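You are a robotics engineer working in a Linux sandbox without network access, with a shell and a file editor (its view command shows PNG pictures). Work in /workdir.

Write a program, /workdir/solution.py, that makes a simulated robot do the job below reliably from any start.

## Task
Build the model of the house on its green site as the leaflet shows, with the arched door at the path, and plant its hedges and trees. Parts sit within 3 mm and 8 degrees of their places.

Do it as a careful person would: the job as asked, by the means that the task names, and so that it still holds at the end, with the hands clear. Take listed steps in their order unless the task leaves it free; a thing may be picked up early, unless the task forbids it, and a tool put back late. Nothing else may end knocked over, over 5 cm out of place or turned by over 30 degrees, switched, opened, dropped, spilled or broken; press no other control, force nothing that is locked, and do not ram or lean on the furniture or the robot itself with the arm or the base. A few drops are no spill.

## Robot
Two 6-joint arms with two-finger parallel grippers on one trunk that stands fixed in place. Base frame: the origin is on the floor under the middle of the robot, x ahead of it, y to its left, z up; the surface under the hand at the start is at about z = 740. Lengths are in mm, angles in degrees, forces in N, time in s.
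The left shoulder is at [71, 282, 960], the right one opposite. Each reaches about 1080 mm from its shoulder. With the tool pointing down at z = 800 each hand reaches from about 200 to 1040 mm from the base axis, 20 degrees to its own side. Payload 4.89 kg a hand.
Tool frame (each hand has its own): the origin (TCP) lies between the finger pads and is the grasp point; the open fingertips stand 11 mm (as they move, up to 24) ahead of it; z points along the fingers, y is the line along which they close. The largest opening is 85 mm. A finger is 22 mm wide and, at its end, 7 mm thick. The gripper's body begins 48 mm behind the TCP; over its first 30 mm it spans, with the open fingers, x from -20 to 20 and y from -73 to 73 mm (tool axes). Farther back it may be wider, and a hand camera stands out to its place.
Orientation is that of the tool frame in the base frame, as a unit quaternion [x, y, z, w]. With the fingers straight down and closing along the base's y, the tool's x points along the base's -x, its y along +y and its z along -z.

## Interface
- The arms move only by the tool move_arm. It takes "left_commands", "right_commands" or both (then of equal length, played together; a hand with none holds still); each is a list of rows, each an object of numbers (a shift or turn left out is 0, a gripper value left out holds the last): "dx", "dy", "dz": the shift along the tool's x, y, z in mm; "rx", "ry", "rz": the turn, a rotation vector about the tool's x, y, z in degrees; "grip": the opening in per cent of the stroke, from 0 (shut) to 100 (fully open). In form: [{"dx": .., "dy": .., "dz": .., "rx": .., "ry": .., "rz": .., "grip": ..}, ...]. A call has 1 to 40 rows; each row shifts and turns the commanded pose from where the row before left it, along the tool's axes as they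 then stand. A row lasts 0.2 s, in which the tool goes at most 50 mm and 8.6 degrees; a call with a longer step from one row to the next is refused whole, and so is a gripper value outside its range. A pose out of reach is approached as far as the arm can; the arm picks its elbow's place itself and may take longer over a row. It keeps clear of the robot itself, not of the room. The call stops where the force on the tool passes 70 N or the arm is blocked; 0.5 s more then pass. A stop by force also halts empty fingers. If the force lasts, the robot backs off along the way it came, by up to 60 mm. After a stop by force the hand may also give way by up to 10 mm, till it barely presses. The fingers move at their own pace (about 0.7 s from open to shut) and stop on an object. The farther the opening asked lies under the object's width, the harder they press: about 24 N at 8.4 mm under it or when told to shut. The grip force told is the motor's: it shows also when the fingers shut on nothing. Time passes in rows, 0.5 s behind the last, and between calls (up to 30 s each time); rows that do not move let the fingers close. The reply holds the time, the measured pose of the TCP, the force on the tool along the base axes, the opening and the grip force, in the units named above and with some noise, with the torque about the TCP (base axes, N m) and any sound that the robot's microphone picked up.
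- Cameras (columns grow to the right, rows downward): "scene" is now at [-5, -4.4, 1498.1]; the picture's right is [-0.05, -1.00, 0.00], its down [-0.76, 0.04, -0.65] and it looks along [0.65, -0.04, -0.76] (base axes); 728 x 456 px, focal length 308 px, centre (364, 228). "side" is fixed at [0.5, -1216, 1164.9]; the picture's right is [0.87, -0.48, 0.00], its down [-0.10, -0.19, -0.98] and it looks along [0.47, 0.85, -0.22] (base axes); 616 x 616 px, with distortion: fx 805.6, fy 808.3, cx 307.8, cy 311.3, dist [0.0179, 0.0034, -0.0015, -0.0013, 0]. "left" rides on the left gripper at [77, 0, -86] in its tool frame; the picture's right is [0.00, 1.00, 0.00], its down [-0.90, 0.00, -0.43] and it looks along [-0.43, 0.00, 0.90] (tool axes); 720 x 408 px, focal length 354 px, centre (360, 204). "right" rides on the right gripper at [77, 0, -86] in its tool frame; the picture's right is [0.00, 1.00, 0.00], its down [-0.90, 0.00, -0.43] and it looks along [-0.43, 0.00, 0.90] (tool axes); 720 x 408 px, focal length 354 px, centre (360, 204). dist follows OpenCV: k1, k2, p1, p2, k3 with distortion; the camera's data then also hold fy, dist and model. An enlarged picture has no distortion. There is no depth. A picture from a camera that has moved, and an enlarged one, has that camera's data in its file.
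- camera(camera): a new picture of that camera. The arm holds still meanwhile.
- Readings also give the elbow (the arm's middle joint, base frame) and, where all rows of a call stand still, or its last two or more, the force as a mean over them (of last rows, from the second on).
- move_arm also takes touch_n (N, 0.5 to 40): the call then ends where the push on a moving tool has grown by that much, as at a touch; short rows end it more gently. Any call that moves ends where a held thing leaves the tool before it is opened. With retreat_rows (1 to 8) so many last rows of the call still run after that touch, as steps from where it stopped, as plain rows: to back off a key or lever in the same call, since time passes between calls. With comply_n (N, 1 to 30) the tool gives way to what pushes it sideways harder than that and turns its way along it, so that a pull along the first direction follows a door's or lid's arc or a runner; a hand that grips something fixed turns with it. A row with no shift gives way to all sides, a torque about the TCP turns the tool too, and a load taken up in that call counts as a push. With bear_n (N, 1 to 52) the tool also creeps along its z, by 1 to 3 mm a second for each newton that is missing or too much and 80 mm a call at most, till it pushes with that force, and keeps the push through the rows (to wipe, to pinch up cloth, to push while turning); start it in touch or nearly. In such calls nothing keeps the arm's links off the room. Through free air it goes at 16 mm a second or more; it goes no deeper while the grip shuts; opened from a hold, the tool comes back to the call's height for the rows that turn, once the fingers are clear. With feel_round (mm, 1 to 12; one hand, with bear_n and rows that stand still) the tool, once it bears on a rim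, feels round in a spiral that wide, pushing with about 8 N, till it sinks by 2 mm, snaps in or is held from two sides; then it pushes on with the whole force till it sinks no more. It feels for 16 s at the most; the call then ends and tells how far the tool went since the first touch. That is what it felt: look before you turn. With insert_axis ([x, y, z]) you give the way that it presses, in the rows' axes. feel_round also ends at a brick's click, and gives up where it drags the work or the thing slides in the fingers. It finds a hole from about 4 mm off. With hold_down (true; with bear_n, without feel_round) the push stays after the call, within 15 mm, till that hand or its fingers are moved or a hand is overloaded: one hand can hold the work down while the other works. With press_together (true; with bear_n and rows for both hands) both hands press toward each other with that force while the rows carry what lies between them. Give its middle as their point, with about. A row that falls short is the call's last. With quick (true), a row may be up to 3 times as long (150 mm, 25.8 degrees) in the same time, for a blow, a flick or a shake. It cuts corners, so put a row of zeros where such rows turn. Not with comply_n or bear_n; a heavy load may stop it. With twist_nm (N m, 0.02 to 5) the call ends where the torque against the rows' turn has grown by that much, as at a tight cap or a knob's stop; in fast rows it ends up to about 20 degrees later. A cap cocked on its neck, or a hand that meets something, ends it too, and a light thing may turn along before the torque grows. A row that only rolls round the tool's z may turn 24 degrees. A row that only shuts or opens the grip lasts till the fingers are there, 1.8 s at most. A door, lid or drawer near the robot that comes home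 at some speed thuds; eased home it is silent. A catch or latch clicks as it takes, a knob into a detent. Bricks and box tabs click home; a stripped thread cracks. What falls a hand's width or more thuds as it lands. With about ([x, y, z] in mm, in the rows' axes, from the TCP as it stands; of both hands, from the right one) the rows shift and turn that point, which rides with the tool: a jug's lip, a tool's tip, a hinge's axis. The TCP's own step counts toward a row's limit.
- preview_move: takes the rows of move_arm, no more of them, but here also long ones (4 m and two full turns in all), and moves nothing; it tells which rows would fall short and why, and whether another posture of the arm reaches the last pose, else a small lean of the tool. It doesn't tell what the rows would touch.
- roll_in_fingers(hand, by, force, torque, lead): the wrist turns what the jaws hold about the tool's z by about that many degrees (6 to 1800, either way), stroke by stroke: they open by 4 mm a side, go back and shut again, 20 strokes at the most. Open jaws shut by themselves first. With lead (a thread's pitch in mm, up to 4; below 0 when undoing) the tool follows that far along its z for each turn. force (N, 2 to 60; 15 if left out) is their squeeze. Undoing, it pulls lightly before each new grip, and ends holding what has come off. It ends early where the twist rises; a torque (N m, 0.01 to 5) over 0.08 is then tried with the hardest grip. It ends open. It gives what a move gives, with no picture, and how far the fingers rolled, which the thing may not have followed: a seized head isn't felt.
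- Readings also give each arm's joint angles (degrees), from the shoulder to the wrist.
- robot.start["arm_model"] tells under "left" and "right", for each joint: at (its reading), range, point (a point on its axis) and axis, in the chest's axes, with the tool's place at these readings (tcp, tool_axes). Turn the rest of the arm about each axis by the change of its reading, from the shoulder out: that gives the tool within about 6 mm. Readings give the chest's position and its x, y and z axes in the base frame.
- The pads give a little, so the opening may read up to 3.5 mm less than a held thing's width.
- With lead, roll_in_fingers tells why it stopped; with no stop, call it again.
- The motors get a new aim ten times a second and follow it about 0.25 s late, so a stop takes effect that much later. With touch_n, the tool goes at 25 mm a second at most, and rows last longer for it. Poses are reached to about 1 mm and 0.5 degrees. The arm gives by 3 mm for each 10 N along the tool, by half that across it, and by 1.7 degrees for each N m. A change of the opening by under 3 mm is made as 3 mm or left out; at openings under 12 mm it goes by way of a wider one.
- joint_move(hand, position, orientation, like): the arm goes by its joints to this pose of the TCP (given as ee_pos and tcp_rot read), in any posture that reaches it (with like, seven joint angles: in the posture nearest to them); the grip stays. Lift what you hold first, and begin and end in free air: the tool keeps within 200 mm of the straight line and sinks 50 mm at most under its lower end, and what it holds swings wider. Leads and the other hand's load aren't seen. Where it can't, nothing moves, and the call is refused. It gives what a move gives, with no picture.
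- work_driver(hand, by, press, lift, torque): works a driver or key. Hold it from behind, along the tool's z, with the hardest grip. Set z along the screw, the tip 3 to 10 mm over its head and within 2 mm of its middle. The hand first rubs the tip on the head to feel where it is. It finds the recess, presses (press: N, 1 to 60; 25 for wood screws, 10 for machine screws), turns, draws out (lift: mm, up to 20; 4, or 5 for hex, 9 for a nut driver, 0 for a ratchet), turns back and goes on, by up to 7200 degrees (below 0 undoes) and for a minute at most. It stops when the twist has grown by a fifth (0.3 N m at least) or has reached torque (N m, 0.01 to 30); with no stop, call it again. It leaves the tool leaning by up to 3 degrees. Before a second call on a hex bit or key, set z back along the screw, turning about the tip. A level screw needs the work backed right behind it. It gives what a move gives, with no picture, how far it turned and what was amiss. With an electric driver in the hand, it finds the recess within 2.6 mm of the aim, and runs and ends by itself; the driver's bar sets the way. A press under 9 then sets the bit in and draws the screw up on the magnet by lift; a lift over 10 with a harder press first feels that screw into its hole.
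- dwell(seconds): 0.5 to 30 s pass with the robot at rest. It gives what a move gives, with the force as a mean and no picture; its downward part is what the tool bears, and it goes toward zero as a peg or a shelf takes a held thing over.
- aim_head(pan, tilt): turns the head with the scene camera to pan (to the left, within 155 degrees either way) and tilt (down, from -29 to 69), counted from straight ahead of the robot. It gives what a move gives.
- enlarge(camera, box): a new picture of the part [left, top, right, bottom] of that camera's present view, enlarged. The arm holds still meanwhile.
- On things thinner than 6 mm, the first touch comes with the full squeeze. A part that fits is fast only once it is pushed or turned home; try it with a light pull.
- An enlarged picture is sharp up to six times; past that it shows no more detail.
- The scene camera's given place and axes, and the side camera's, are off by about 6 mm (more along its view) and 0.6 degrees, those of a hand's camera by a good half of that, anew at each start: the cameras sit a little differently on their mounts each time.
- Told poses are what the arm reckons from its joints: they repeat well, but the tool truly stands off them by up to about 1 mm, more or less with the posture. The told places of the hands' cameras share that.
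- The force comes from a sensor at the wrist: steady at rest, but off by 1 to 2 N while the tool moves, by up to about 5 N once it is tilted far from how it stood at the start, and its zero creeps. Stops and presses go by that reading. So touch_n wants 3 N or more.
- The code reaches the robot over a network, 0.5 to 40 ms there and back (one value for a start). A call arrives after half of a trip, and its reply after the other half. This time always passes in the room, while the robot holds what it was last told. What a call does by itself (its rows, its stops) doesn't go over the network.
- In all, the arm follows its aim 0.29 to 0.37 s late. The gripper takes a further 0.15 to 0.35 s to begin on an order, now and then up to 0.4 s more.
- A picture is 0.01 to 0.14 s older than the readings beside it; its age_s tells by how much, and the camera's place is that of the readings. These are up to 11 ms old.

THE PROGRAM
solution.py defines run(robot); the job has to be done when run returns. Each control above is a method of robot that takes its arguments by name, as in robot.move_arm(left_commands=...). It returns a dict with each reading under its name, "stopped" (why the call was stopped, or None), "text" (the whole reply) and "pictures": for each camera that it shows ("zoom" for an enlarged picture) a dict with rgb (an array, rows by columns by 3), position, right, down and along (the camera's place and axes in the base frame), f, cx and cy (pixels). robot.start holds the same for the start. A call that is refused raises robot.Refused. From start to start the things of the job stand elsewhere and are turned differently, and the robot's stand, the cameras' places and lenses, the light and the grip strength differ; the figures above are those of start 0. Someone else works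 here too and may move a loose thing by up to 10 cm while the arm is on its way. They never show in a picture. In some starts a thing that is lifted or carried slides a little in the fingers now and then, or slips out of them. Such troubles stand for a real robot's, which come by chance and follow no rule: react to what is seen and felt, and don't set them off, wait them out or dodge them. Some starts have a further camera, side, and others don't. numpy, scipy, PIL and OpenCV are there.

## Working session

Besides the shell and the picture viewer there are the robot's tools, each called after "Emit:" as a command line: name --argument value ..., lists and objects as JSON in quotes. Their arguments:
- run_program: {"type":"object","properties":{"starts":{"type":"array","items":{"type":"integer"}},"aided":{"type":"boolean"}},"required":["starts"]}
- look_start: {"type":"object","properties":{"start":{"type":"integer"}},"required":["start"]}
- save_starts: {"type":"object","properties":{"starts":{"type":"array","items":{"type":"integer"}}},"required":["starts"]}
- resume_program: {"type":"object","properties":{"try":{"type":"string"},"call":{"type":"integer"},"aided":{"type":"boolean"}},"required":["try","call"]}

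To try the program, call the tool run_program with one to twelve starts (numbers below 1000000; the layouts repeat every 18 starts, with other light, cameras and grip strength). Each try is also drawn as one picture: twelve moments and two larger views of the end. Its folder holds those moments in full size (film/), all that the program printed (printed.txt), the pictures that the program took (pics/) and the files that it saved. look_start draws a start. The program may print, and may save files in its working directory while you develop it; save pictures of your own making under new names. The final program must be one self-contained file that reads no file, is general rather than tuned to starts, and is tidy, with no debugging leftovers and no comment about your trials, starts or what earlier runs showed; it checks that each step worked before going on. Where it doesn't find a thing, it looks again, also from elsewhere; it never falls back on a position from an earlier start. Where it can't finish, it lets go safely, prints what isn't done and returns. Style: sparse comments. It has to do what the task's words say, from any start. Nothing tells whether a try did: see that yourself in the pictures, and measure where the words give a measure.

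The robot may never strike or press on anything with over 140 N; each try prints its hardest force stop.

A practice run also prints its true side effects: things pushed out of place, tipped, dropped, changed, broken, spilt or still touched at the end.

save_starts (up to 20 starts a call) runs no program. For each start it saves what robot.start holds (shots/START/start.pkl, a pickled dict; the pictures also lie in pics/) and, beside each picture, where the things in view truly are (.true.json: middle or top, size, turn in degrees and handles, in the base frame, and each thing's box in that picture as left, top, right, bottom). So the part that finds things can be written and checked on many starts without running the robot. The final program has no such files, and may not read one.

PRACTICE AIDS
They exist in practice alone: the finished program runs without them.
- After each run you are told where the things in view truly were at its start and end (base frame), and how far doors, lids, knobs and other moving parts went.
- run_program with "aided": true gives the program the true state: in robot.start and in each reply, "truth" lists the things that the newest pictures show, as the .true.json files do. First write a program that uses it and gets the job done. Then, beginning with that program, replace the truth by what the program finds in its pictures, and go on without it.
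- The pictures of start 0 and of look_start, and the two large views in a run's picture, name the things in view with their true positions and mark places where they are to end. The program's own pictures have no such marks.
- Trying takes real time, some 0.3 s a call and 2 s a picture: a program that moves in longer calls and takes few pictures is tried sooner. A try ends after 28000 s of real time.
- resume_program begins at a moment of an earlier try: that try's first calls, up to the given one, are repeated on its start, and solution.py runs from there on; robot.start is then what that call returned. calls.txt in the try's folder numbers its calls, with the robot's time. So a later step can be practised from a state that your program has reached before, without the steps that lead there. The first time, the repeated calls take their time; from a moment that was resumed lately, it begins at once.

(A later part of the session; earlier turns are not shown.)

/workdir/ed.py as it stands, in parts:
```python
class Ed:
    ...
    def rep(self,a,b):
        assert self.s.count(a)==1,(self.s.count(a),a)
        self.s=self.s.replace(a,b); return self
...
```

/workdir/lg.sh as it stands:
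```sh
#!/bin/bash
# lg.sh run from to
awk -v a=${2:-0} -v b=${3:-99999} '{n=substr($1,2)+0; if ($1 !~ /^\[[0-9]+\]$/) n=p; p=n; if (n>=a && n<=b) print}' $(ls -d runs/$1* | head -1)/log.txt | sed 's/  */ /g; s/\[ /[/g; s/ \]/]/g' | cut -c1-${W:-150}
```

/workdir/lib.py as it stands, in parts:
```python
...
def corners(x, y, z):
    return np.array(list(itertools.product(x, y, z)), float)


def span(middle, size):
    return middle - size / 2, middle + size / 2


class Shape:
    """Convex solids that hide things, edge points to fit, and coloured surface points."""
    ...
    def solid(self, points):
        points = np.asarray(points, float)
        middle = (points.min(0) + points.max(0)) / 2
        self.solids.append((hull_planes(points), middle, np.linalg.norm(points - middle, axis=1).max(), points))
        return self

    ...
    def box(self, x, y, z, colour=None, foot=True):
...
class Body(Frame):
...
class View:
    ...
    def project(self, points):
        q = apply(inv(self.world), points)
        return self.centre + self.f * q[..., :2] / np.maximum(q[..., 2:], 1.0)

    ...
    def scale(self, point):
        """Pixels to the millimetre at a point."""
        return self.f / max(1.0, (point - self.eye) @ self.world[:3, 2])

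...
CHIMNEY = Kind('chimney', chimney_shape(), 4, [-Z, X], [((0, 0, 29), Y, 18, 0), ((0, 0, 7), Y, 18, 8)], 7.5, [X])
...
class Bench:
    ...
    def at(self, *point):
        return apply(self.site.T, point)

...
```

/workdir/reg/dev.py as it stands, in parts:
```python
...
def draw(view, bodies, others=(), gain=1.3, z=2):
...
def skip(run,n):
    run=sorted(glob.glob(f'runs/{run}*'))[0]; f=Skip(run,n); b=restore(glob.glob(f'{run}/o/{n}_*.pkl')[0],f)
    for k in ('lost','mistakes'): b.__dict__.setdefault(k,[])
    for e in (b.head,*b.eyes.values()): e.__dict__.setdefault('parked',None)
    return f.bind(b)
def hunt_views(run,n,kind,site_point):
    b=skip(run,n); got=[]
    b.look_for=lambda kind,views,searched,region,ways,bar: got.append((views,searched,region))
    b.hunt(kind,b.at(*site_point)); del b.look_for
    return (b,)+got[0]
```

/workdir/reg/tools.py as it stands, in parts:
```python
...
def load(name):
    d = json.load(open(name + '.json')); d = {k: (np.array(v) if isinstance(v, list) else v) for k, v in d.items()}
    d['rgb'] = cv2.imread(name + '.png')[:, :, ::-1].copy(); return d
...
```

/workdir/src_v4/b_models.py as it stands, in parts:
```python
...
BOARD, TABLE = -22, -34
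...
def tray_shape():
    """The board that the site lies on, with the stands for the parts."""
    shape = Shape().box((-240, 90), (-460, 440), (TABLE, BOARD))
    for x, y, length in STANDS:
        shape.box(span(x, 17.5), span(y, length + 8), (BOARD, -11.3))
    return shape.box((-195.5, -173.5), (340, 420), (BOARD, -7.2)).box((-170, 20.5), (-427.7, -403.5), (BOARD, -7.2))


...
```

```bash
cd /workdir; rm -f drop.txt; for r in 602 603 609 610; do echo "== $r"; grep -E "TEST DROP|TROUBLE|HUNT|PUT DOWN|STRAIGHTEN|WAY OUT|STAND UP" runs/037_start$r/log.txt | sed 's/array//g; s/  */ /g' | cut -c1-140 | head -48; done; tail -12 runs/037_start603/log.txt | cut -c1-200; tail -3 runs/037_start603/calls.txt | cut -c1-300
```

```text
== 602
[53] TEST DROP partition 10 [-32.7 105.3 61.2]
[53] TROUBLE it slipped out of the fingers
[64] HUNT 155s partition missing 1
[84] TROUBLE it is not where it was
[93] HUNT 138s partition missing 1
[113] TROUBLE it is not where it was
[122] HUNT 155s partition missing 1
[146] HUNT 135s partition missing 1
[154] HUNT 132s partition missing 1
[162] HUNT 123s partition missing 1
[169] HUNT 126s partition missing 1
[176] HUNT 129s partition missing 1
[184] HUNT 136s partition missing 1
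[192] HUNT 135s partition missing 1
[200] HUNT 126s partition missing 1
[207] HUNT 27s partition missing 0 (([ 88.3, 316. , -0.5]), 11, ([131.8, 152.1, -9.4, 90. ]))
[211] TROUBLE it is not where it was
[221] HUNT 140s partition missing 1
[228] TROUBLE it is not where it was
[238] HUNT 121s partition missing 1
[262] HUNT 119s partition missing 1
[270] HUNT 108s partition missing 0 (([-42.4, 164.5, 7.7]), 90, ([ 0.8, 0.8, -1.1, 90. ]))
[557] TEST DROP long slatted wall 16 [ 17.3 110.7 135.1]
[557] TROUBLE it slipped out of the fingers
[567] HUNT 24s long slatted wall missing 0 (([-65.5, 242.2, 7.7]), 1, ([ 1.8, 0.6, -1.1, 0. ]))
[580] STAND UP True [-71.3 238.7 -11. 0.5 0.1 -90.9]
[610] TROUBLE it is not where it was
[620] HUNT 85s long slatted wall missing 1
[644] HUNT 73s long slatted wall missing 1
[652] HUNT 85s long slatted wall missing 1
[660] HUNT 58s long slatted wall missing 1
[667] HUNT 84s long slatted wall missing 1
[674] HUNT 62s long slatted wall missing 1
[682] HUNT 64s long slatted wall missing 1
[690] HUNT 83s long slatted wall missing 1
[698] HUNT 36s long slatted wall missing 1
[705] HUNT 78s long slatted wall missing 1
[712] HUNT 19s long slatted wall missing 1
[712] TROUBLE it is not to be seen
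[739] TEST DROP long slatted wall 8 [-17.3 73.2 154.3]
[739] TROUBLE it slipped out of the fingers
[749] HUNT 24s long slatted wall missing 0 (([29.8, 97.9, 2.4]), 90, ([ 0.9, 0.1, -1.4, 90. ]))
[755] STAND UP False [ 30.5 124.9 2.4 90. -0.9 -1.3]
[755] WAY OUT 56s [39. 67.5] [ 0. 78.] [-39. 67.5] [-63. 109.1]
[760] TROUBLE there is no room to grip it
[771] HUNT 26s long slatted wall missing 0 (([ 53.5, 146.8, -2.9]), 46, ([ 0.7, 0. , -1.7, 48. ]))
[777] STAND UP False [ 53.5 166.4 -21.5 46.4 0. -0.2]
[777] WAY OUT 33s [18. 0.] [30. 0.] [-126. 0.] [-78. 0.]
== 603
[111] TEST DROP stone wall 1 [ 21.4 242. 76.2]
[111] TROUBLE it slipped out of the fingers
[122] HUNT 37s stone wall missing 0 (([ 7. , 241.9, 14.8]), 26, ([ 0.3, 0.7, -0.9, 26. ]))
[132] STAND UP True [ 21.6 242. -14.8 0.2 -0.1 90.2]
[266] TEST DROP column 4 [-160.6 258.6 75.9]
[266] TROUBLE it slipped out of the fingers
[277] HUNT 65s column missing 0 (([-150.7, 272.3, -13.6]), 91, ([ 0.6, 1.1, 0.8, 90. ]))
[290] TROUBLE it sits badly in the fingers
[294] PUT DOWN
[305] HUNT 26s column missing 0 (([-155.3, 234.5, -13.7]), 91, ([ 1. , 0.3, 0.6, 90. ]))
[541] TROUBLE it slipped out of the fingers
[551] HUNT 23s roof missing 0 (([-180.4, -261.5, -5.6]), 0, ([-0.1, 0.3, -0.4, 0. ]))
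[646] TEST DROP cypress 12 [ -45.4 -120.8 121.4]
[646] TROUBLE it slipped out of the fingers
[656] HUNT 72s cypress missing 0 (([ 13.7, -103.2, 10.4]), 90, '')
[659] STAND UP False [ -29.3 -119.5 10.3 -32.6 83.8 -0.8]
[659] WAY OUT 179s [ -0. -48.] [ -9. -15.6] [ -0. -18.] [ 9. -15.6]
[664] TROUBLE there is no room to grip it
[675] HUNT 58s cypress missing 0 (([ 19.9, -125.8, 10.5]), 90, '')
[688] TROUBLE it sits badly in the fingers
[692] PUT DOWN
[703] HUNT 58s cypress missing 0 (([ 37.8, -207.2, -11.4]), 90, '')
[747] PUT DOWN
== 609
[84] TEST DROP staircase 20 [ 1.6 38.7 27.1]
[84] TROUBLE it slipped out of the fingers
[95] HUNT 403s staircase missing 0 (([ 3.9, 85.3, 10.7]), 89, ([-0.4, 1.4, -0.6, 90. ]))
[374] TEST DROP long slatted wall 7 [ 14.1 121. 135.5]
[374] TROUBLE it slipped out of the fingers
[384] HUNT 123s long slatted wall missing 1
[463] TEST DROP low glazed wall 13 [-18.5 61.6 151.9]
[463] TROUBLE it slipped out of the fingers
[473] HUNT 33s low glazed wall missing 0 (([ 16.8, 211.2, -8.3]), 90, ([-0.7, 1.4, -0.6, 90. ]))
[673] TEST DROP round tree 26 [ 35.6 112.3 58.4]
[673] TROUBLE it slipped out of the fingers
[684] HUNT 59s round tree missing 0 (([ 2.1, 107.5, 14.6]), 77, '')
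== 610
[270] TEST DROP column 0 [-185. 406.2 77.7]
[270] TROUBLE it slipped out of the fingers
[280] HUNT 65s column missing 0 (([-185. , 406.5, 16.5]), 0, ([ 0.2, 0.9, -0.6, 0. ]))
[325] TEST DROP canopy floor 6 [ -5.1 -174.7 86.9]
[325] TROUBLE it slipped out of the fingers
[336] HUNT 30s canopy floor missing 0 (([ -8.2, -231.7, 9.7]), 8, ([ 0.4, 0.8, -1.3, 8. ]))
[545] TEST DROP chimney 10 [-25.8 132.7 163.3]
[545] TROUBLE it slipped out of the fingers
[555] HUNT 14s chimney missing 0 (([ 31.9, 151.3, -13.4]), 89, ([ 0.2, 0.8, -1.5, 90. ]))
[561] STAND UP False [ 53.6 148.2 -14. -7. -88.4 -5.8]
[561] WAY OUT 9s [48. 0.] [-126. 0.] [-78. 0.] [-48. 0.]
[566] TROUBLE there is no room to grip it
[577] HUNT 14s chimney missing 0 (([ 35.1, 154.8, -13.2]), 89, ([ 0.5, 0.3, -1.2, 90. ]))
[583] STAND UP False [ 56.2 148.6 -13.5 -13. -88.5 -12.6]
[583] WAY OUT 8s [48. 0.] [-126. 0.] [-78. 0.] [-48. 0.]
[588] TROUBLE there is no room to grip it
[599] HUNT 14s chimney missing 0 (([ 35. , 155.2, -13.2]), 89, ([ 0.4, 0.7, -1.2, 90. ]))
[605] STAND UP False [ 56.1 148.7 -13.6 -13.5 -88.1 -13.4]
[605] WAY OUT 8s [48. 0.] [-126. 0.] [-78. 0.] [-48. 0.]
[610] TROUBLE there is no room to grip it
[621] HUNT 14s chimney missing 0 (([ 35.1, 155.2, -13.1]), 89, ([-0.5, 0.8, -1.2, 90. ]))
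[627] STAND UP False [ 56.1 148.7 -13.6 -13.6 -88.1 -13.2]
[627] WAY OUT 8s [48. 0.] [-126. 0.] [-78. 0.] [-48. 0.]
[632] TROUBLE there is no room to grip it
[643] HUNT 14s chimney missing 0 (([ 35.1, 155. , -13.2]), 89, ([ 0.4, 0.5, -1.2, 90. ]))
[649] STAND UP False [ 56.1 148.4 -13.6 -13.6 -88.1 -13.6]
[649] WAY OUT 8s [48. 0.] [-126. 0.] [-78. 0.] [-48. 0.]
[654] TROUBLE there is no room to grip it
[665] HUNT 15s chimney missing 0 (([ 35.1, 155. , -13.2]), 89, ([ 0.4, 0.6, -1.2, 90. ]))
[671] STAND UP False [ 56. 148.3 -13.6 -14. -88.1 -13.8]
[671] WAY OUT 10s [48. 0.] [-126. 0.] [-78. 0.] [-48. 0.]
[676] TROUBLE there is no room to grip it
[687] HUNT 17s chimney missing 0 (([ 34.9, 155. , -13.2]), 89, ([ 0.2, 0.6, -1.2, 90. ]))
[693] STAND UP False [ 55.8 148.4 -13.6 -13.8 -88.1 -13.8]
[693] WAY OUT 10s [48. 0.] [-126. 0.] [-78. 0.] [-48. 0.]
[698] TROUBLE there is no room to grip it
[709] HUNT 16s chimney missing 0 (([ 35.1, 155.2, -13.2]), 89, ([-0.6, 0.7, -1.2, 90. ]))
[715] STAND UP False [ 56. 148.4 -13.6 -14.1 -87.9 -14. ]
[715] WAY OUT 9s [48. 0.] [-126. 0.] [-78. 0.] [-48. 0.]
[720] TROUBLE there is no room to grip it
[731] HUNT 15s chimney missing 0 (([ 34.9, 155. , -13.1]), 89, ([ 0.3, 0.6, -1.2, 90. ]))
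[737] STAND UP False [ 55.9 148.5 -13.6 -13.6 -88. -13.4]
[737] WAY OUT 9s [48. 0.] [-126. 0.] [-78. 0.] [-48. 0.]
[742] TROUBLE there is no room to grip it
[753] HUNT 16s chimney missing 0 (([ 35. , 155. , -13.2]), 89, ([-0.6, 0.5, -1.2, 90. ]))
[759] STAND UP False [ 56.1 148.6 -13.7 -13.3 -88. -13.3]
[759] WAY OUT 9s [48. 0.] [-126. 0.] [-78. 0.] [-48. 0.]
[764] TROUBLE there is no room to grip it
[740]   send r 15 6 miss [ 0.1 -0.1 -0. ] [ 0.2 -0.  -0.2] F [-0.7  0.1  2.3] T [20  3  4] w 49.2 
[741]   send r 1  miss [0.  0.  0.1] [ 0.2  0.  -0.2] F [-0.4  0.   2.5] T [22  6  3] w 49.2 
[742]   grip 0 38.5 [-0.6  0.   2.4] 
[743]   send r 8  miss [-0.3 -0.4 -0.2] [ 0.2  0.  -0.2] F [-0.4  0.   1.8] T [17  5 -1] w 38.5 
[744]   send r 22  miss [-0.2 -0.5  0. ] [-0.   0.   0.2] F [ 0.1 -0.5 -1.6] T [21  3 -6] w 38.5 
[745]   send r 36 4 miss [-0.3 -0.2 75.4] [-0.   0.   0.1] F [ 0.2 -0.7 -0.7] T [20  3 -5] w 38.5 STOP  the force on the tool changed by as much as was asked; the 
[746]   grip 54 54.0 [ 0.1 -0.7 -1.3] 
[747]   send r 8  miss [0.4 0.1 0.2] [-0.1 -0.1 -0.1] F [ 0.1 -0.2 -1.8] T [19  5 -6] w 54.0 
[747] PUT DOWN
[748]   send r 11 20 miss [ 0.   0.3 -0.3] [-0.1 -0.1 -0.1] F [ 0.  -0.5 -2.4] T [28  7 -9] w 54.0 
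[749]   send r 8  miss [-0.3  0.4 -0.2] [ 0.  -0.  -0.2] F [-0.6  0.1 -2. ] T [ 19 -21 -16] w 54.0 
[750]   grip 85 84.7 [-0.2  0.2 -2.5] 
748 1601.6 s move_arm
749 1603.9 s move_arm
750 1605.3 s move_arm
```

```bash
cd /workdir; W=150 ./lg.sh 037_start609 535 848 | grep -E "measure|askew|STEP|DONE|STRAIGHT|SURVEY|in hand|TEST|STOP" | cut -c1-150 | head -70; python3 - <<'E'
import pickle
f=open('/workdir/runs/037_start609/replies.pkl','rb'); R=[]
while True:
    try: R.append(pickle.load(f))
    except EOFError: break
last=None
for i,r in enumerate(R):
    t={x['name']:(tuple(round(c) for c in x['centre']),round(x['tilt'])) for x in r.get('truth') or [] if x['name'] in('flat roof','low glazed wall','short slatted wall')}
    if i>500 and len(t)==3 and t!=last: print(i,t); last=t
E
```

```text
[538] measure 0.93/0.81 3 [0. -68.4 61.1 -0.1 -3.5 -179.7] [-0.2 0.4 52.6 -0. 0.1 0.3] [-0.1 -0.2 -0.3 0.]
[538] DONE 11 [0.4 2.3]
[538] STEP 12 short slatted wall
[554] measure 0.95/0.83 3 [0.8 69.1 141.9 -0. 0.1 0.4] [0. 0.4 52.7 0. 0.1 0.3] [0.6 1.2 -0.4 0.]
[554] in hand [-1.9 1.5 -1.2 -0.2 0.2 -0.3] 
[568] measure 0.89/0.93 3 [-1.2 67.4 60.6 -0. 0. 0.2] [-0.2 0.2 52.6 0. 0. 0.2] [-0.4 1.5 -0.8 0.]
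[568] in hand [1.1 0.1 0.5 0.1 -0.2 -0.] 
[574] measure 0.92/0.94 3 [-1.1 67.6 60.8 0.9 -0. -0.1] [-0.2 0. 52.6 -0. 0.1 0.1] [-1.4 1.3 -0.6 0.]
[574] DONE 12 [1.1 0.9]
[574] STEP 13 roof
[579] measure 0.98/0.71 3 [50.8 0.3 60.8 0.1 0.2 90.2] [-0.1 0. 52.5 0. 0. 0.1] [-0.4 1.4 -0.6 0.]
[579] askew 9 0.2
[579] measure 0.96/0.42 3 [-51. 0.3 60.9 -0.2 -0.1 90.2] [-0.1 -0. 52.5 0. 0. 0.1] [-0.3 1.3 -0.5 0.]
[579] askew 10 0.2
[579] measure 0.95/0.94 3 [-0.6 -66.9 60.8 -0.3 0. 0.2] [-0.1 0. 52.6 0. 0. 0.1] [-0.7 1.3 -0.6 0.]
[579] askew 11 0.3
[579] measure 0.94/0.82 3 [0.4 67.4 60.8 0.5 -0. -0.1] [-0.1 0. 52.6 -0. 0. 0.1] [0.1 1.2 -0.5 0.]
[579] askew 12 0.5
[593] measure 0.95/0.78 3 [-1. -0.3 142.7 0.2 -0.2 -0.] [-0.2 0.4 52.9 0.2 0. 0.4] [-0.3 0.7 -0.1 0.]
[593] in hand [0.1 0.3 0.1 0.3 0.2 -0.1] 
[599] measure 0.94/0.77 3 [-0.2 -0.4 109.9 0. -0. 0.5] [-0.2 0.1 52.5 -0. 0.1 0.1] [-0.4 0.6 -0. 0.]
[599] in hand [0.1 -0.1 -0. -0.1 0.1 -0.] 
[605] measure 0.95/0.82 3 [-0.3 -0.4 109.9 0. 0. 0.5] [-0.3 0.2 52.6 0. 0.1 0.2] [-0.5 0.6 0. 0.]
[605] DONE 13 [0.6 0.5]
[605] STEP 14 chimney
[621] measure 0.86/0.85 3 [28.8 47.7 151.1 0.5 -2.2 0.] [-0.2 -0.4 110. -0.1 0. 0.4] [-0.3 1.6 0.7 1.]
[621] in hand [0.3 1.2 -1.6 -0.4 -2.4 0.6] 
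[627] measure 0.85/0.86 3 [28.2 45.6 116.5 -0.2 1.9 0.] [0.3 -0.8 109.8 -0.1 0.1 0.5] [0.6 1.8 -0.9 2.]
[627] in hand [-1.1 0.1 3.5 -0. 2.2 -0.] 
[633] measure 0.94/0.96 3 [27.8 45. 117.1 -0.6 0.1 0.] [0.2 -0.7 110.1 0. 0. 0.5] [-0.4 1.3 -0.2 0.]
[633] DONE 14 [0.7 0.6]
[633] STEP 15 cypress
[649] measure 0.85/0.48 3 [-44.3 -120.8 25.7 -0.4 -0.7 45.1] 
[649] in hand [-0.9 1. -1.1 0.6 -0.3 -0.2] 
[655] measure 0.84/0.47 3 [-45.3 -122.4 -10.7 0.2 0.3 45.] 
[655] in hand [0.4 0.1 -0.1 -0.2 -0.1 0.2] 
[661] measure 0.87/0.82 3 [-44.8 -122.4 -10.8 -0.2 0.1 45.5] 
[661] DONE 15 [0.4 0.2]
[661] STEP 16 round tree
[673] TEST DROP round tree 26 [35.6 112.3 58.4]
[687] SURVEY 2s missing []
[687] STEP 16 round tree
[702] measure 0.92/0.86 3 [-120.6 -270.4 -1.2 -26.1 -25.2 -86.5] 
[702] in hand [1.1 0.1 -0. 1.1 -0.3 0.5] 
[706] measure 0.93/0.89 3 [-120.6 -270.1 -1.4 -25.4 -24.8 -86.7] 
[706] in hand [-0.2 -0.2 -0.3 -0.1 0.7 -0.2] 
[719] measure 0.89/0.59 3 [35.7 113. 23.2 -1.1 -0.3 -179.3] 
[719] in hand [1.3 0.5 1.1 0.3 -0.2 -0.9] 
[721] send l 7 7 miss [0.9 0.2 8.2] [-0.1 -0.3 -0.] F [0.2 1.3 0.9] T [-16 3 -1] w 36.8 STOP the force on the tool changed by as much as was asked; th
[724] send l 7 7 miss [-1.1 -0.8 7.9] [-0.2 0.2 -0.] F [0.6 1. 0.2] T [-14 3 2] w 36.8 STOP the force on the tool changed by as much as was asked; the
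[727] send l 7 7 miss [0.6 0.5 8.3] [-0.1 -0.2 -0.] F [0.2 0.9 0.] T [-13 1 0] w 36.8 STOP the force on the tool changed by as much as was asked; the 
[730] send l 7 7 miss [-0.5 -0.2 8.1] [0.2 -0. -0.] F [0.1 0.8 0.8] T [-11 -2 -2] w 36.8 STOP the force on the tool changed by as much as was asked; t
[733] send l 7 7 miss [-0.2 -0.4 8.2] [0.2 -0. -0.] F [-0.1 0.5 0.8] T [-5 2 2] w 36.8 STOP the force on the tool changed by as much as was asked; the
[738] measure 0.92/0.63 3 [31.1 113.7 26. -6.4 -0.4 -177.7] 
[738] in hand [1.9 1.1 -1. 4.2 -0.1 -2.] 
[744] measure 0.78/0.52 3 [35.8 112.4 -12.3 0.4 0.9 -177.] 
[744] in hand [0. 0. 0. 0. 0. 0.] UNCLEAR
[750] measure 0.79/0.76 3 [35.4 112.3 -12. -0.2 -0. -177.3] 
[750] DONE 16 [1.2 0.1]
[750] STEP 17 round tree
[766] measure 0.89/0.65 3 [38.4 -120.4 24.1 0.7 -1.3 30.2] 
[766] in hand [1.2 0.7 0.3 -0.3 -1.4 0.2] 
[772] measure 0.93/0.70 3 [39.9 -122.3 -11.6 -0.1 -0.6 30.9] 
[772] in hand [0.4 -0. 0. -0.3 -0.3 -0.6] 
[778] measure 0.93/0.71 3 [40.1 -122.3 -11.4 0.1 -0.1 30.2] 
[778] DONE 17 [0.6 0.1]
[778] STEP 18 hedge
[794] measure 0.88/0.84 3 [-126.2 76.3 23.2 3.4 2.7 -90.5] [-0.6 1.4 -0.2 4.]
[794] in hand [-1.6 0.1 0.3 -0.5 3.5 0.1] 
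[804] measure 0.88/0.83 3 [-127. 74.8 -5.9 -0.1 0. -90.] [-0.3 0.7 -0.2 1.]
501 {'short slatted wall': ((677, 334, 782), 0), 'low glazed wall': ((659, -299, 803), 66), 'flat roof': ((530, -322, 768), 0)}
515 {'short slatted wall': ((677, 334, 782), 0), 'low glazed wall': ((699, -116, 943), 0), 'flat roof': ((530, -322, 768), 0)}
519 {'short slatted wall': ((677, 334, 782), 0), 'low glazed wall': ((700, -117, 923), 4), 'flat roof': ((530, -322, 768), 0)}
520 {'short slatted wall': ((677, 334, 782), 0), 'low glazed wall': ((701, -117, 915), 4), 'flat roof': ((530, -322, 768), 0)}
521 {'short slatted wall': ((677, 334, 782), 0), 'low glazed wall': ((697, -117, 915), 4), 'flat roof': ((530, -322, 768), 0)}
522 {'short slatted wall': ((677, 334, 782), 0), 'low glazed wall': ((699, -117, 906), 0), 'flat roof': ((530, -322, 768), 0)}
523 {'short slatted wall': ((677, 334, 782), 0), 'low glazed wall': ((700, -117, 900), 0), 'flat roof': ((530, -322, 768), 0)}
524 {'short slatted wall': ((677, 334, 782), 0), 'low glazed wall': ((699, -121, 874), 13), 'flat roof': ((530, -322, 768), 0)}
525 {'short slatted wall': ((677, 334, 782), 0), 'low glazed wall': ((699, -120, 869), 13), 'flat roof': ((530, -322, 768), 0)}
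526 {'short slatted wall': ((677, 334, 782), 0), 'low glazed wall': ((699, -123, 868), 13), 'flat roof': ((530, -322, 768), 0)}
527 {'short slatted wall': ((677, 334, 782), 0), 'low glazed wall': ((699, -118, 867), 2), 'flat roof': ((530, -322, 768), 0)}
528 {'short slatted wall': ((677, 334, 782), 0), 'low glazed wall': ((700, -117, 863), 0), 'flat roof': ((530, -322, 768), 0)}
529 {'short slatted wall': ((677, 334, 782), 0), 'low glazed wall': ((700, -117, 862), 0), 'flat roof': ((530, -322, 768), 0)}
533 {'short slatted wall': ((677, 334, 782), 0), 'low glazed wall': ((700, -116, 862), 0), 'flat roof': ((530, -322, 768), 0)}
549 {'short slatted wall': ((677, 334, 782), 1), 'low glazed wall': ((700, -116, 862), 0), 'flat roof': ((530, -322, 768), 0)}
550 {'short slatted wall': ((677, 334, 817), 1), 'low glazed wall': ((700, -116, 862), 0), 'flat roof': ((530, -322, 768), 0)}
551 {'short slatted wall': ((700, 19, 943), 0), 'low glazed wall': ((700, -116, 862), 0), 'flat roof': ((530, -322, 768), 0)}
555 {'short slatted wall': ((699, 17, 924), 4), 'low glazed wall': ((700, -116, 862), 0), 'flat roof': ((530, -322, 768), 0)}
556 {'short slatted wall': ((700, 17, 916), 4), 'low glazed wall': ((700, -116, 862), 0), 'flat roof': ((530, -322, 768), 0)}
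557 {'short slatted wall': ((697, 17, 916), 4), 'low glazed wall': ((700, -116, 862), 0), 'flat roof': ((530, -322, 768), 0)}
558 {'short slatted wall': ((698, 17, 906), 0), 'low glazed wall': ((700, -116, 862), 0), 'flat roof': ((530, -322, 768), 0)}
559 {'short slatted wall': ((699, 17, 900), 0), 'low glazed wall': ((700, -116, 862), 0), 'flat roof': ((530, -322, 768), 0)}
560 {'short slatted wall': ((699, 22, 875), 12), 'low glazed wall': ((700, -116, 862), 0), 'flat roof': ((530, -322, 768), 0)}
561 {'short slatted wall': ((699, 20, 870), 12), 'low glazed wall': ((700, -116, 862), 0), 'flat roof': ((530, -322, 768), 0)}
562 {'short slatted wall': ((699, 24, 869), 12), 'low glazed wall': ((700, -116, 862), 0), 'flat roof': ((530, -322, 768), 0)}
563 {'short slatted wall': ((698, 18, 867), 2), 'low glazed wall': ((700, -116, 862), 0), 'flat roof': ((530, -322, 768), 0)}
564 {'short slatted wall': ((699, 18, 863), 0), 'low glazed wall': ((700, -116, 862), 0), 'flat roof': ((530, -322, 768), 0)}
565 {'short slatted wall': ((699, 17, 862), 0), 'low glazed wall': ((700, -116, 862), 0), 'flat roof': ((530, -322, 768), 0)}
569 {'short slatted wall': ((700, 17, 862), 0), 'low glazed wall': ((700, -117, 862), 0), 'flat roof': ((530, -322, 768), 0)}
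589 {'short slatted wall': ((700, 17, 862), 0), 'low glazed wall': ((700, -117, 862), 0), 'flat roof': ((529, -322, 803), 0)}
590 {'short slatted wall': ((700, 17, 862), 0), 'low glazed wall': ((700, -117, 862), 0), 'flat roof': ((699, -50, 933), 0)}
594 {'short slatted wall': ((700, 17, 862), 0), 'low glazed wall': ((700, -117, 862), 0), 'flat roof': ((700, -50, 909), 0)}
595 {'short slatted wall': ((700, 17, 862), 0), 'low glazed wall': ((700, -117, 862), 1), 'flat roof': ((700, -50, 902), 0)}
596 {'short slatted wall': ((699, 17, 862), 0), 'low glazed wall': ((700, -117, 862), 1), 'flat roof': ((700, -50, 900), 0)}
600 {'short slatted wall': ((699, 17, 862), 0), 'low glazed wall': ((700, -117, 862), 0), 'flat roof': ((700, -51, 900), 0)}
601 {'short slatted wall': ((699, 17, 862), 0), 'low glazed wall': ((700, -117, 862), 0), 'flat roof': ((700, -50, 900), 0)}
623 {'short slatted wall': ((700, 17, 862), 0), 'low glazed wall': ((700, -117, 862), 1), 'flat roof': ((700, -51, 900), 0)}
628 {'short slatted wall': ((700, 17, 862), 0), 'low glazed wall': ((700, -117, 862), 0), 'flat roof': ((700, -51, 900), 0)}
697 {'short slatted wall': ((700, 13, 862), 0), 'low glazed wall': ((700, -121, 862), 0), 'flat roof': ((700, -54, 901), 0)}
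698 {'short slatted wall': ((700, 17, 862), 0), 'low glazed wall': ((700, -119, 862), 5), 'flat roof': ((700, -55, 901), 0)}
741 {'short slatted wall': ((700, 17, 862), 0), 'low glazed wall': ((700, -119, 862), 5), 'flat roof': ((700, -54, 901), 0)}
770 {'short slatted wall': ((700, 17, 862), 0), 'low glazed wall': ((700, -119, 862), 4), 'flat roof': ((700, -54, 901), 0)}
```

```bash
cd /workdir; W=140 ./lg.sh 037_start610 578 590 | cut -c1-140; W=140 ./lg.sh 037_start602 755 851 | grep -vE "grip (0|85)|SURVEY|STEP|plan" | grep -E "HUNT|WAY|STOP|inspect|TROUBLE|send . [0-9]+ 4 " | sed 's/array//g' | cut -c1-130; python3 - <<'E'
import cv2,numpy as np,glob
a=cv2.imread('runs/037_start610/o/599.jpg'); fs=sorted(glob.glob('runs/037_start602/o/*.jpg'),key=lambda f:int(f.split('/')[-1][:-4]))
b=[cv2.imread(f) for f in fs[-3:]]; b=[x for x in b if x.shape==a.shape][-1:]
c=cv2.imread('runs/037_start602/o/64.jpg')
cv2.imwrite('v/a.jpg',np.vstack([a]+b+[c]))
E
```

```text
[580] SURVEY 2s missing []
[580] STEP 14 chimney
[583] measure 0.95/0.91 3 [-0.1 -0.4 110.1 0. -0. 0.] [-0.1 -0.5 52.7 -0. 0. 0.] [0.3 1.1 -0.5 0.]
[583] plan 4s None
[583] STAND UP False [56.2 148.6 -13.5 -13. -88.5 -12.6]
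[583] WAY OUT 8s [48. 0.] [-126. 0.] [-78. 0.] [-48. 0.]
[584] grip 0 0.0 [-0.3 0.6 0.4] 
[585] send l 13 miss [-0.7 -0.5 0.] [-0.3 0.1 0.1] F [-0.2 -0.2 0.3] T [4 -4 -1] w 0.0 
[586] send l 11 4 miss [-0.4 -0.4 7.2] [0.2 0.1 0.1] F [-0.2 0.1 1.1] T [4 -1 -1] w 0.0 STOP the force on the tool changed by as much as was
[587] send l 21 miss [0.2 0.1 -14.3] [0. 0. 0.] F [-0.1 -0.7 0.1] T [10 -1 1] w 0.0 STOP None[13.8 52.8 67.2 119.8 90.2 13.9]
[588] send l 7 miss [-0.3 -0.1 0.2] [-0. 0. -0.1] F [-0.2 -0.3 -0.3] T [6 0 -2] w 0.0 
[588] TROUBLE there is no room to grip it
[589] send l 10 20 miss [-0.4 0.3 -0.2] [-0. 0. 0.] F [-0.4 -0.5 0.] T [6 -4 -4] w 0.0 
[590] send l 13 miss [-0.5 0.6 -0.3] [-0.1 -0.3 -0.2] F [-0.4 0.3 0.6] T [1 3 6] w 0.0 
[755] WAY OUT 56s [39. 67.5] [0. 78.] [-39. 67.5] [-63. 109.1]
[758] send l 11 4 miss [0.2 -0.1 7.2] [0. 0.2 0.1] F [-0.1 0.4 1.3] T [-9 0 3] w 0.0 STOP the force on the tool changed by as much
[759] send l 31 miss [-0.1 -1.9 -17.] [-0.2 -0.1 -0.1] F [-3.7 -4.4 7.] T [-5 -1 2] w 0.0 STOP None[4.3 45. 81.2 126.1 89.8 64.3]
[760] TROUBLE there is no room to grip it
[771] HUNT 26s long slatted wall missing 0 (([53.5, 146.8, -2.9]), 46, ([0.7, 0. , -1.7, 48.]))
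[777] WAY OUT 33s [18. 0.] [30. 0.] [-126. 0.] [-78. 0.]
[780] send l 11 4 miss [0.4 0.6 10.2] [-0.3 0.1 -0.1] F [-0.4 1.1 0.5] T [-4 -6 2] w 0.0 STOP the force on the tool changed by as 
[782] TROUBLE there is no room to grip it
[793] HUNT 24s long slatted wall missing 0 (([54.2, 146.5, -2.6]), 47, ([1.4, 0.7, -1.4, 48.]))
[799] WAY OUT 32s [18. 0.] [30. 0.] [-126. 0.] [-78. 0.]
[802] send l 11 4 miss [-0.8 0.2 10.] [0.3 -0.1 -0.1] F [0.5 0.5 0.8] T [-1 6 2] w 0.0 STOP the force on the tool changed by as mu
[804] TROUBLE there is no room to grip it
[815] HUNT 25s long slatted wall missing 0 (([54.5, 146.3, -2.6]), 47, ([0.7, 0.6, -1.4, 49.]))
[821] WAY OUT 17s [18. 0.] [30. 0.] [-30. 0.] [-18. 0.]
[824] send l 11 4 miss [-0. 0. 10.7] [0. 0.2 -0.2] F [-0.3 1. 1.3] T [-9 -3 2] w 0.0 STOP the force on the tool changed by as much
[826] TROUBLE there is no room to grip it
[837] HUNT 24s long slatted wall missing 0 (([55.2, 146.1, -2.5]), 48, ([1.4, 0.3, -1.3, 49.]))
[843] WAY OUT 12s [18. 0.] [30. 0.] [-18. 0.]
[846] send l 11 4 miss [0.7 0.6 9.6] [0.3 0. -0.1] F [-0.8 0.9 1.4] T [-9 -4 0] w 0.0 STOP the force on the tool changed by as muc
[848] TROUBLE there is no room to grip it
```

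View /workdir/v/a.jpg

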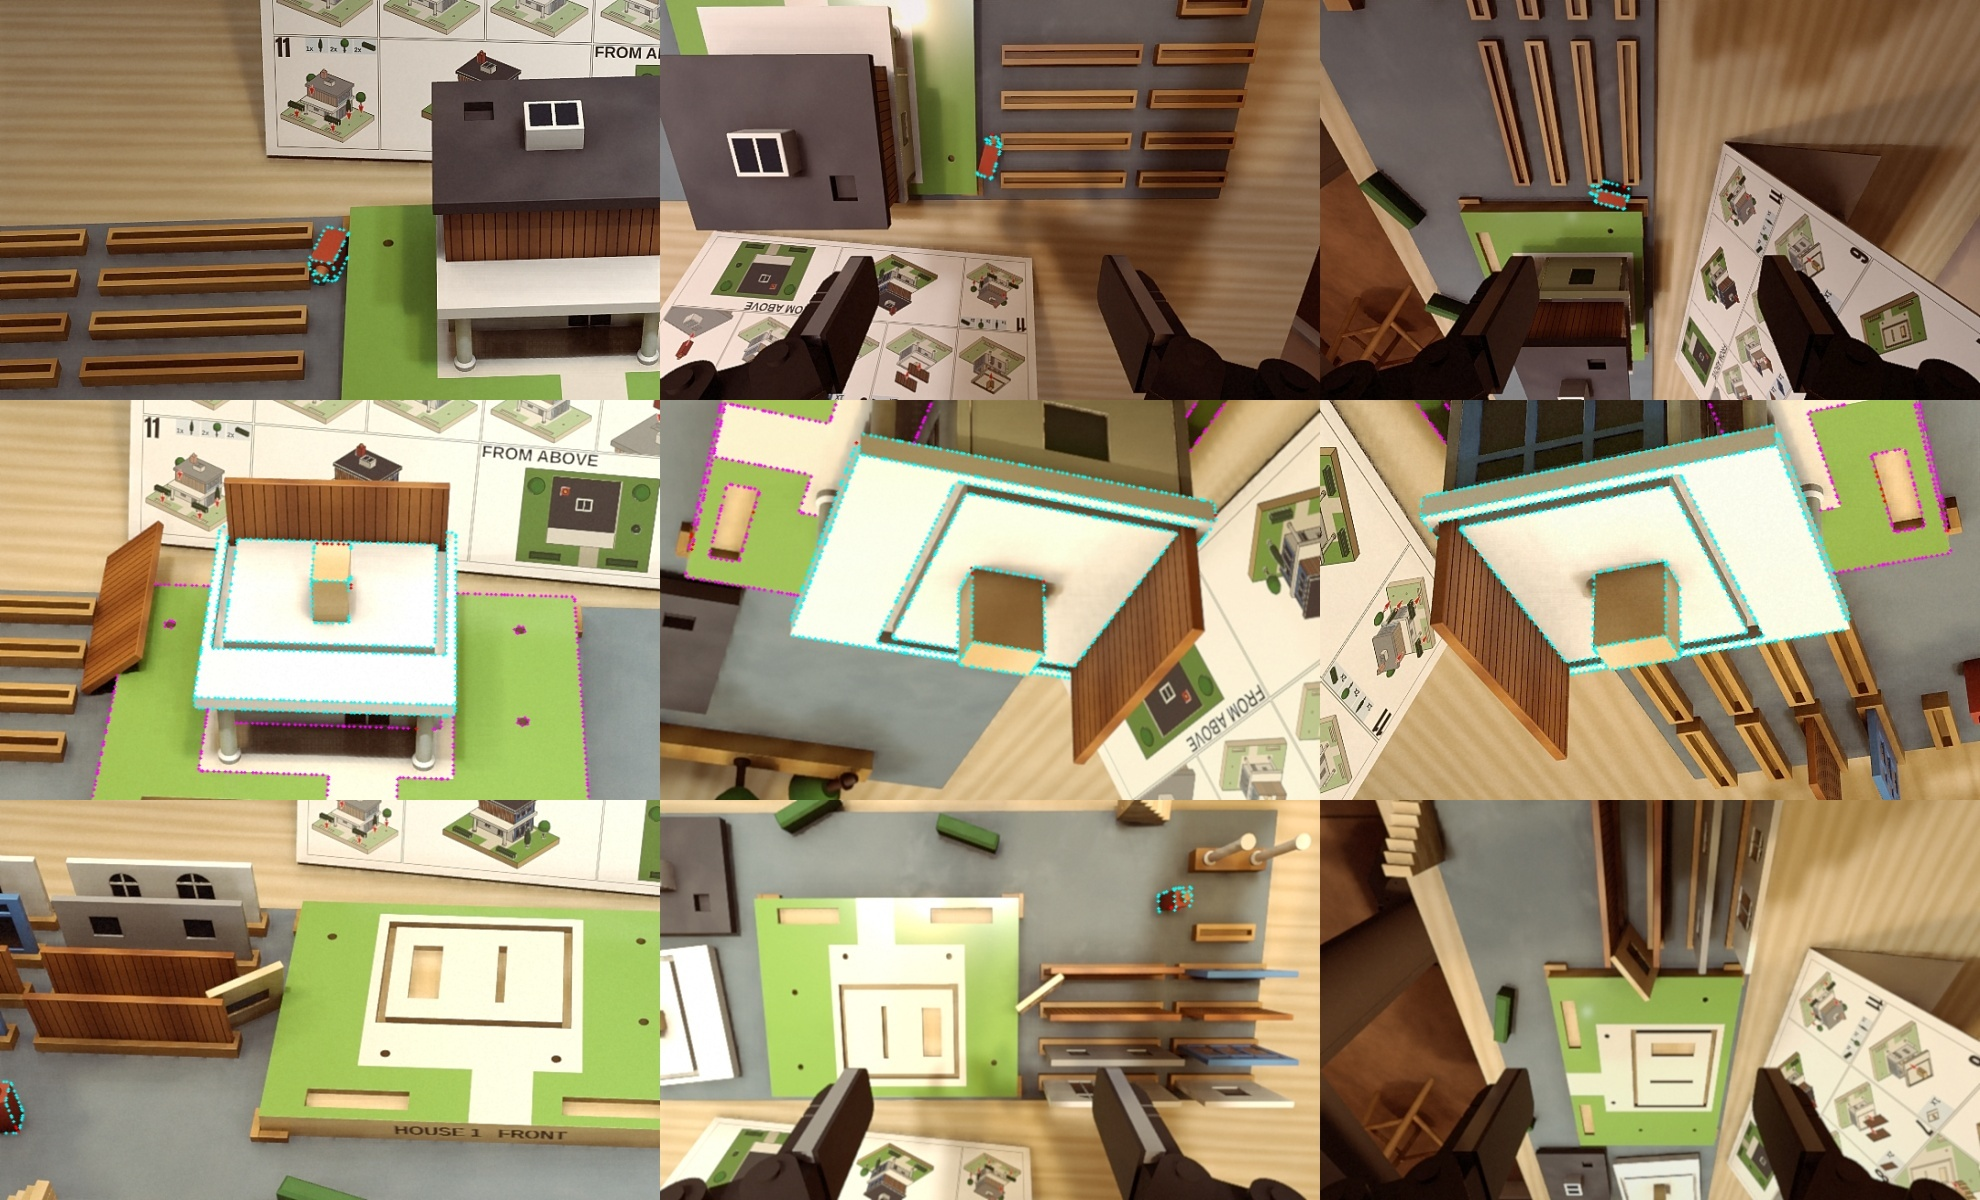

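```bash
cd /workdir; python3 - <<'E'
from ed import Ed
with Ed('src/b_models.py') as e:
    e.rep('''    """The board that the site lies on, with the stands for the parts."""
    shape = Shape().box((-240, 90), (-460, 440), (TABLE, BOARD))
''','''    """The board that the site lies on, with the site's corner brackets and the stands for the parts."""
    shape = Shape().box((-240, 90), (-460, 440), (TABLE, BOARD))
    for x, y in itertools.product((-139, 69), (-154, 134)):
        shape.solid(corners(span(x, 26), span(y, 26), (BOARD, -12)))
''')
E
./build.sh; cat > t30.py <<'E'
from dev import *
b,views,_,_=hunt_views('037_start610',591,CHIMNEY,(35,155,0))
b2=skip('036_start532116',[int(f.split('/')[-1].split('_')[0]) for f in glob.glob('runs/036_start532116/o/*_step.pkl')][0])
ims=[]
sh=Shape()
for x, y in itertools.product((-139, 69), (-154, 134)): sh.box(span(x, 26), span(y, 26), (BOARD, -12))
for v in (views[0],views[1],views[-2],views[-1]):
  for P in ((75,140,-15),(-145,140,-15)):
    im=draw(v,[Body(sh,b.site.T)],[b.site],z=4); c=(v.project(b.at(*P))*4).astype(int); r=int(35*4*v.scale(b.at(*P)))
    cr=im[max(0,c[1]-r):c[1]+r,max(0,c[0]-r):c[0]+r]
    ims.append(cv2.resize(cr,(320,320)) if cr.size else np.zeros((320,320,3),np.uint8))
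cv2.imwrite('v/a.jpg',np.vstack([np.hstack(ims[::2]),np.hstack(ims[1::2])]))
E
ls runs/037_start610/o | grep -E "^(5[6-9])" | tr '\n' ' '; python3 t30.py
```

```text
56.jpg 561.jpg 567_hunt.pkl 577.jpg 577_survey.pkl 580_step.pkl 583.jpg 589_hunt.pkl 599.jpg 599_survey.pkl Traceback (most recent call last):
  File "/workdir/t30.py", line 2, in <module>
    b,views,_,_=hunt_views('037_start610',591,CHIMNEY,(35,155,0))
                ~~~~~~~~~~^^^^^^^^^^^^^^^^^^^^^^^^^^^^^^^^^^^^^^^
  File "/workdir/dev.py", line 72, in hunt_views
    b=skip(run,n); got=[]
  File "/workdir/dev.py", line 67, in skip
    run=sorted(glob.glob(f'runs/{run}*'))[0]; f=Skip(run,n); b=restore(glob.glob(f'{run}/o/{n}_*.pkl')[0],f)
                                                                       ~~~~~~~~~~~~~~~~~~~~~~~~~~~~~~~^^^
IndexError: list index out of range
```

View /workdir/v/a.jpg

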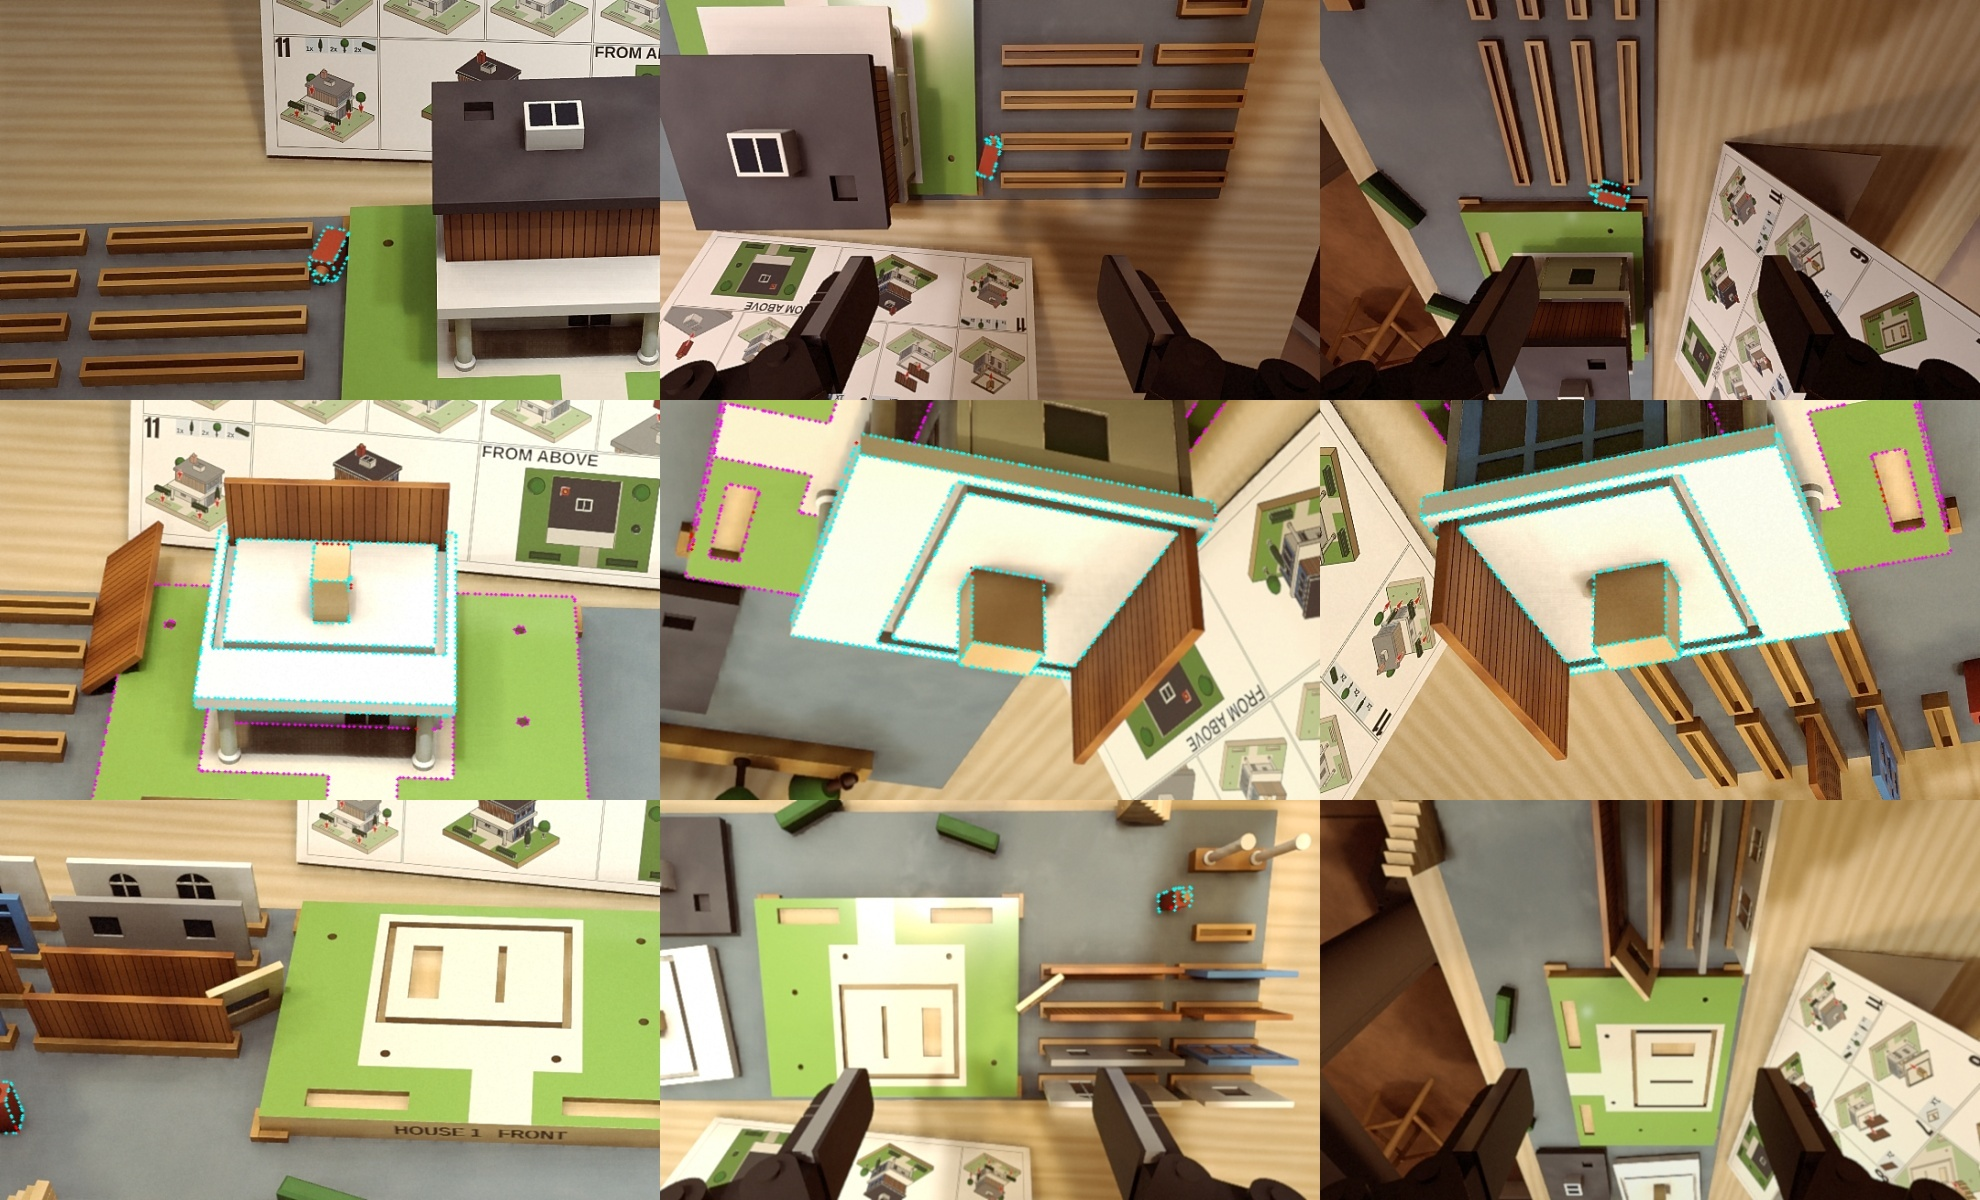

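```bash
cd /workdir; sed -i 's/,591,/,589,/; /^b2=/d' t30.py; python3 t30.py && echo ok; ls runs/037_start602/o | grep -E "^(7[4-8]).*pkl" | tr '\n' ' '; ls runs/037_start609/o | grep -E "^(8).*pkl" | tr '\n' ' '
```

```text
ok
749_survey.pkl 752_step.pkl 761_hunt.pkl 771_survey.pkl 774_step.pkl 783_hunt.pkl 801_measure_load.pkl 810_step.pkl 813_inspect.pkl 823_measure_load.pkl 833_measure_load.pkl 843_survey.pkl 85_hunt.pkl 
```

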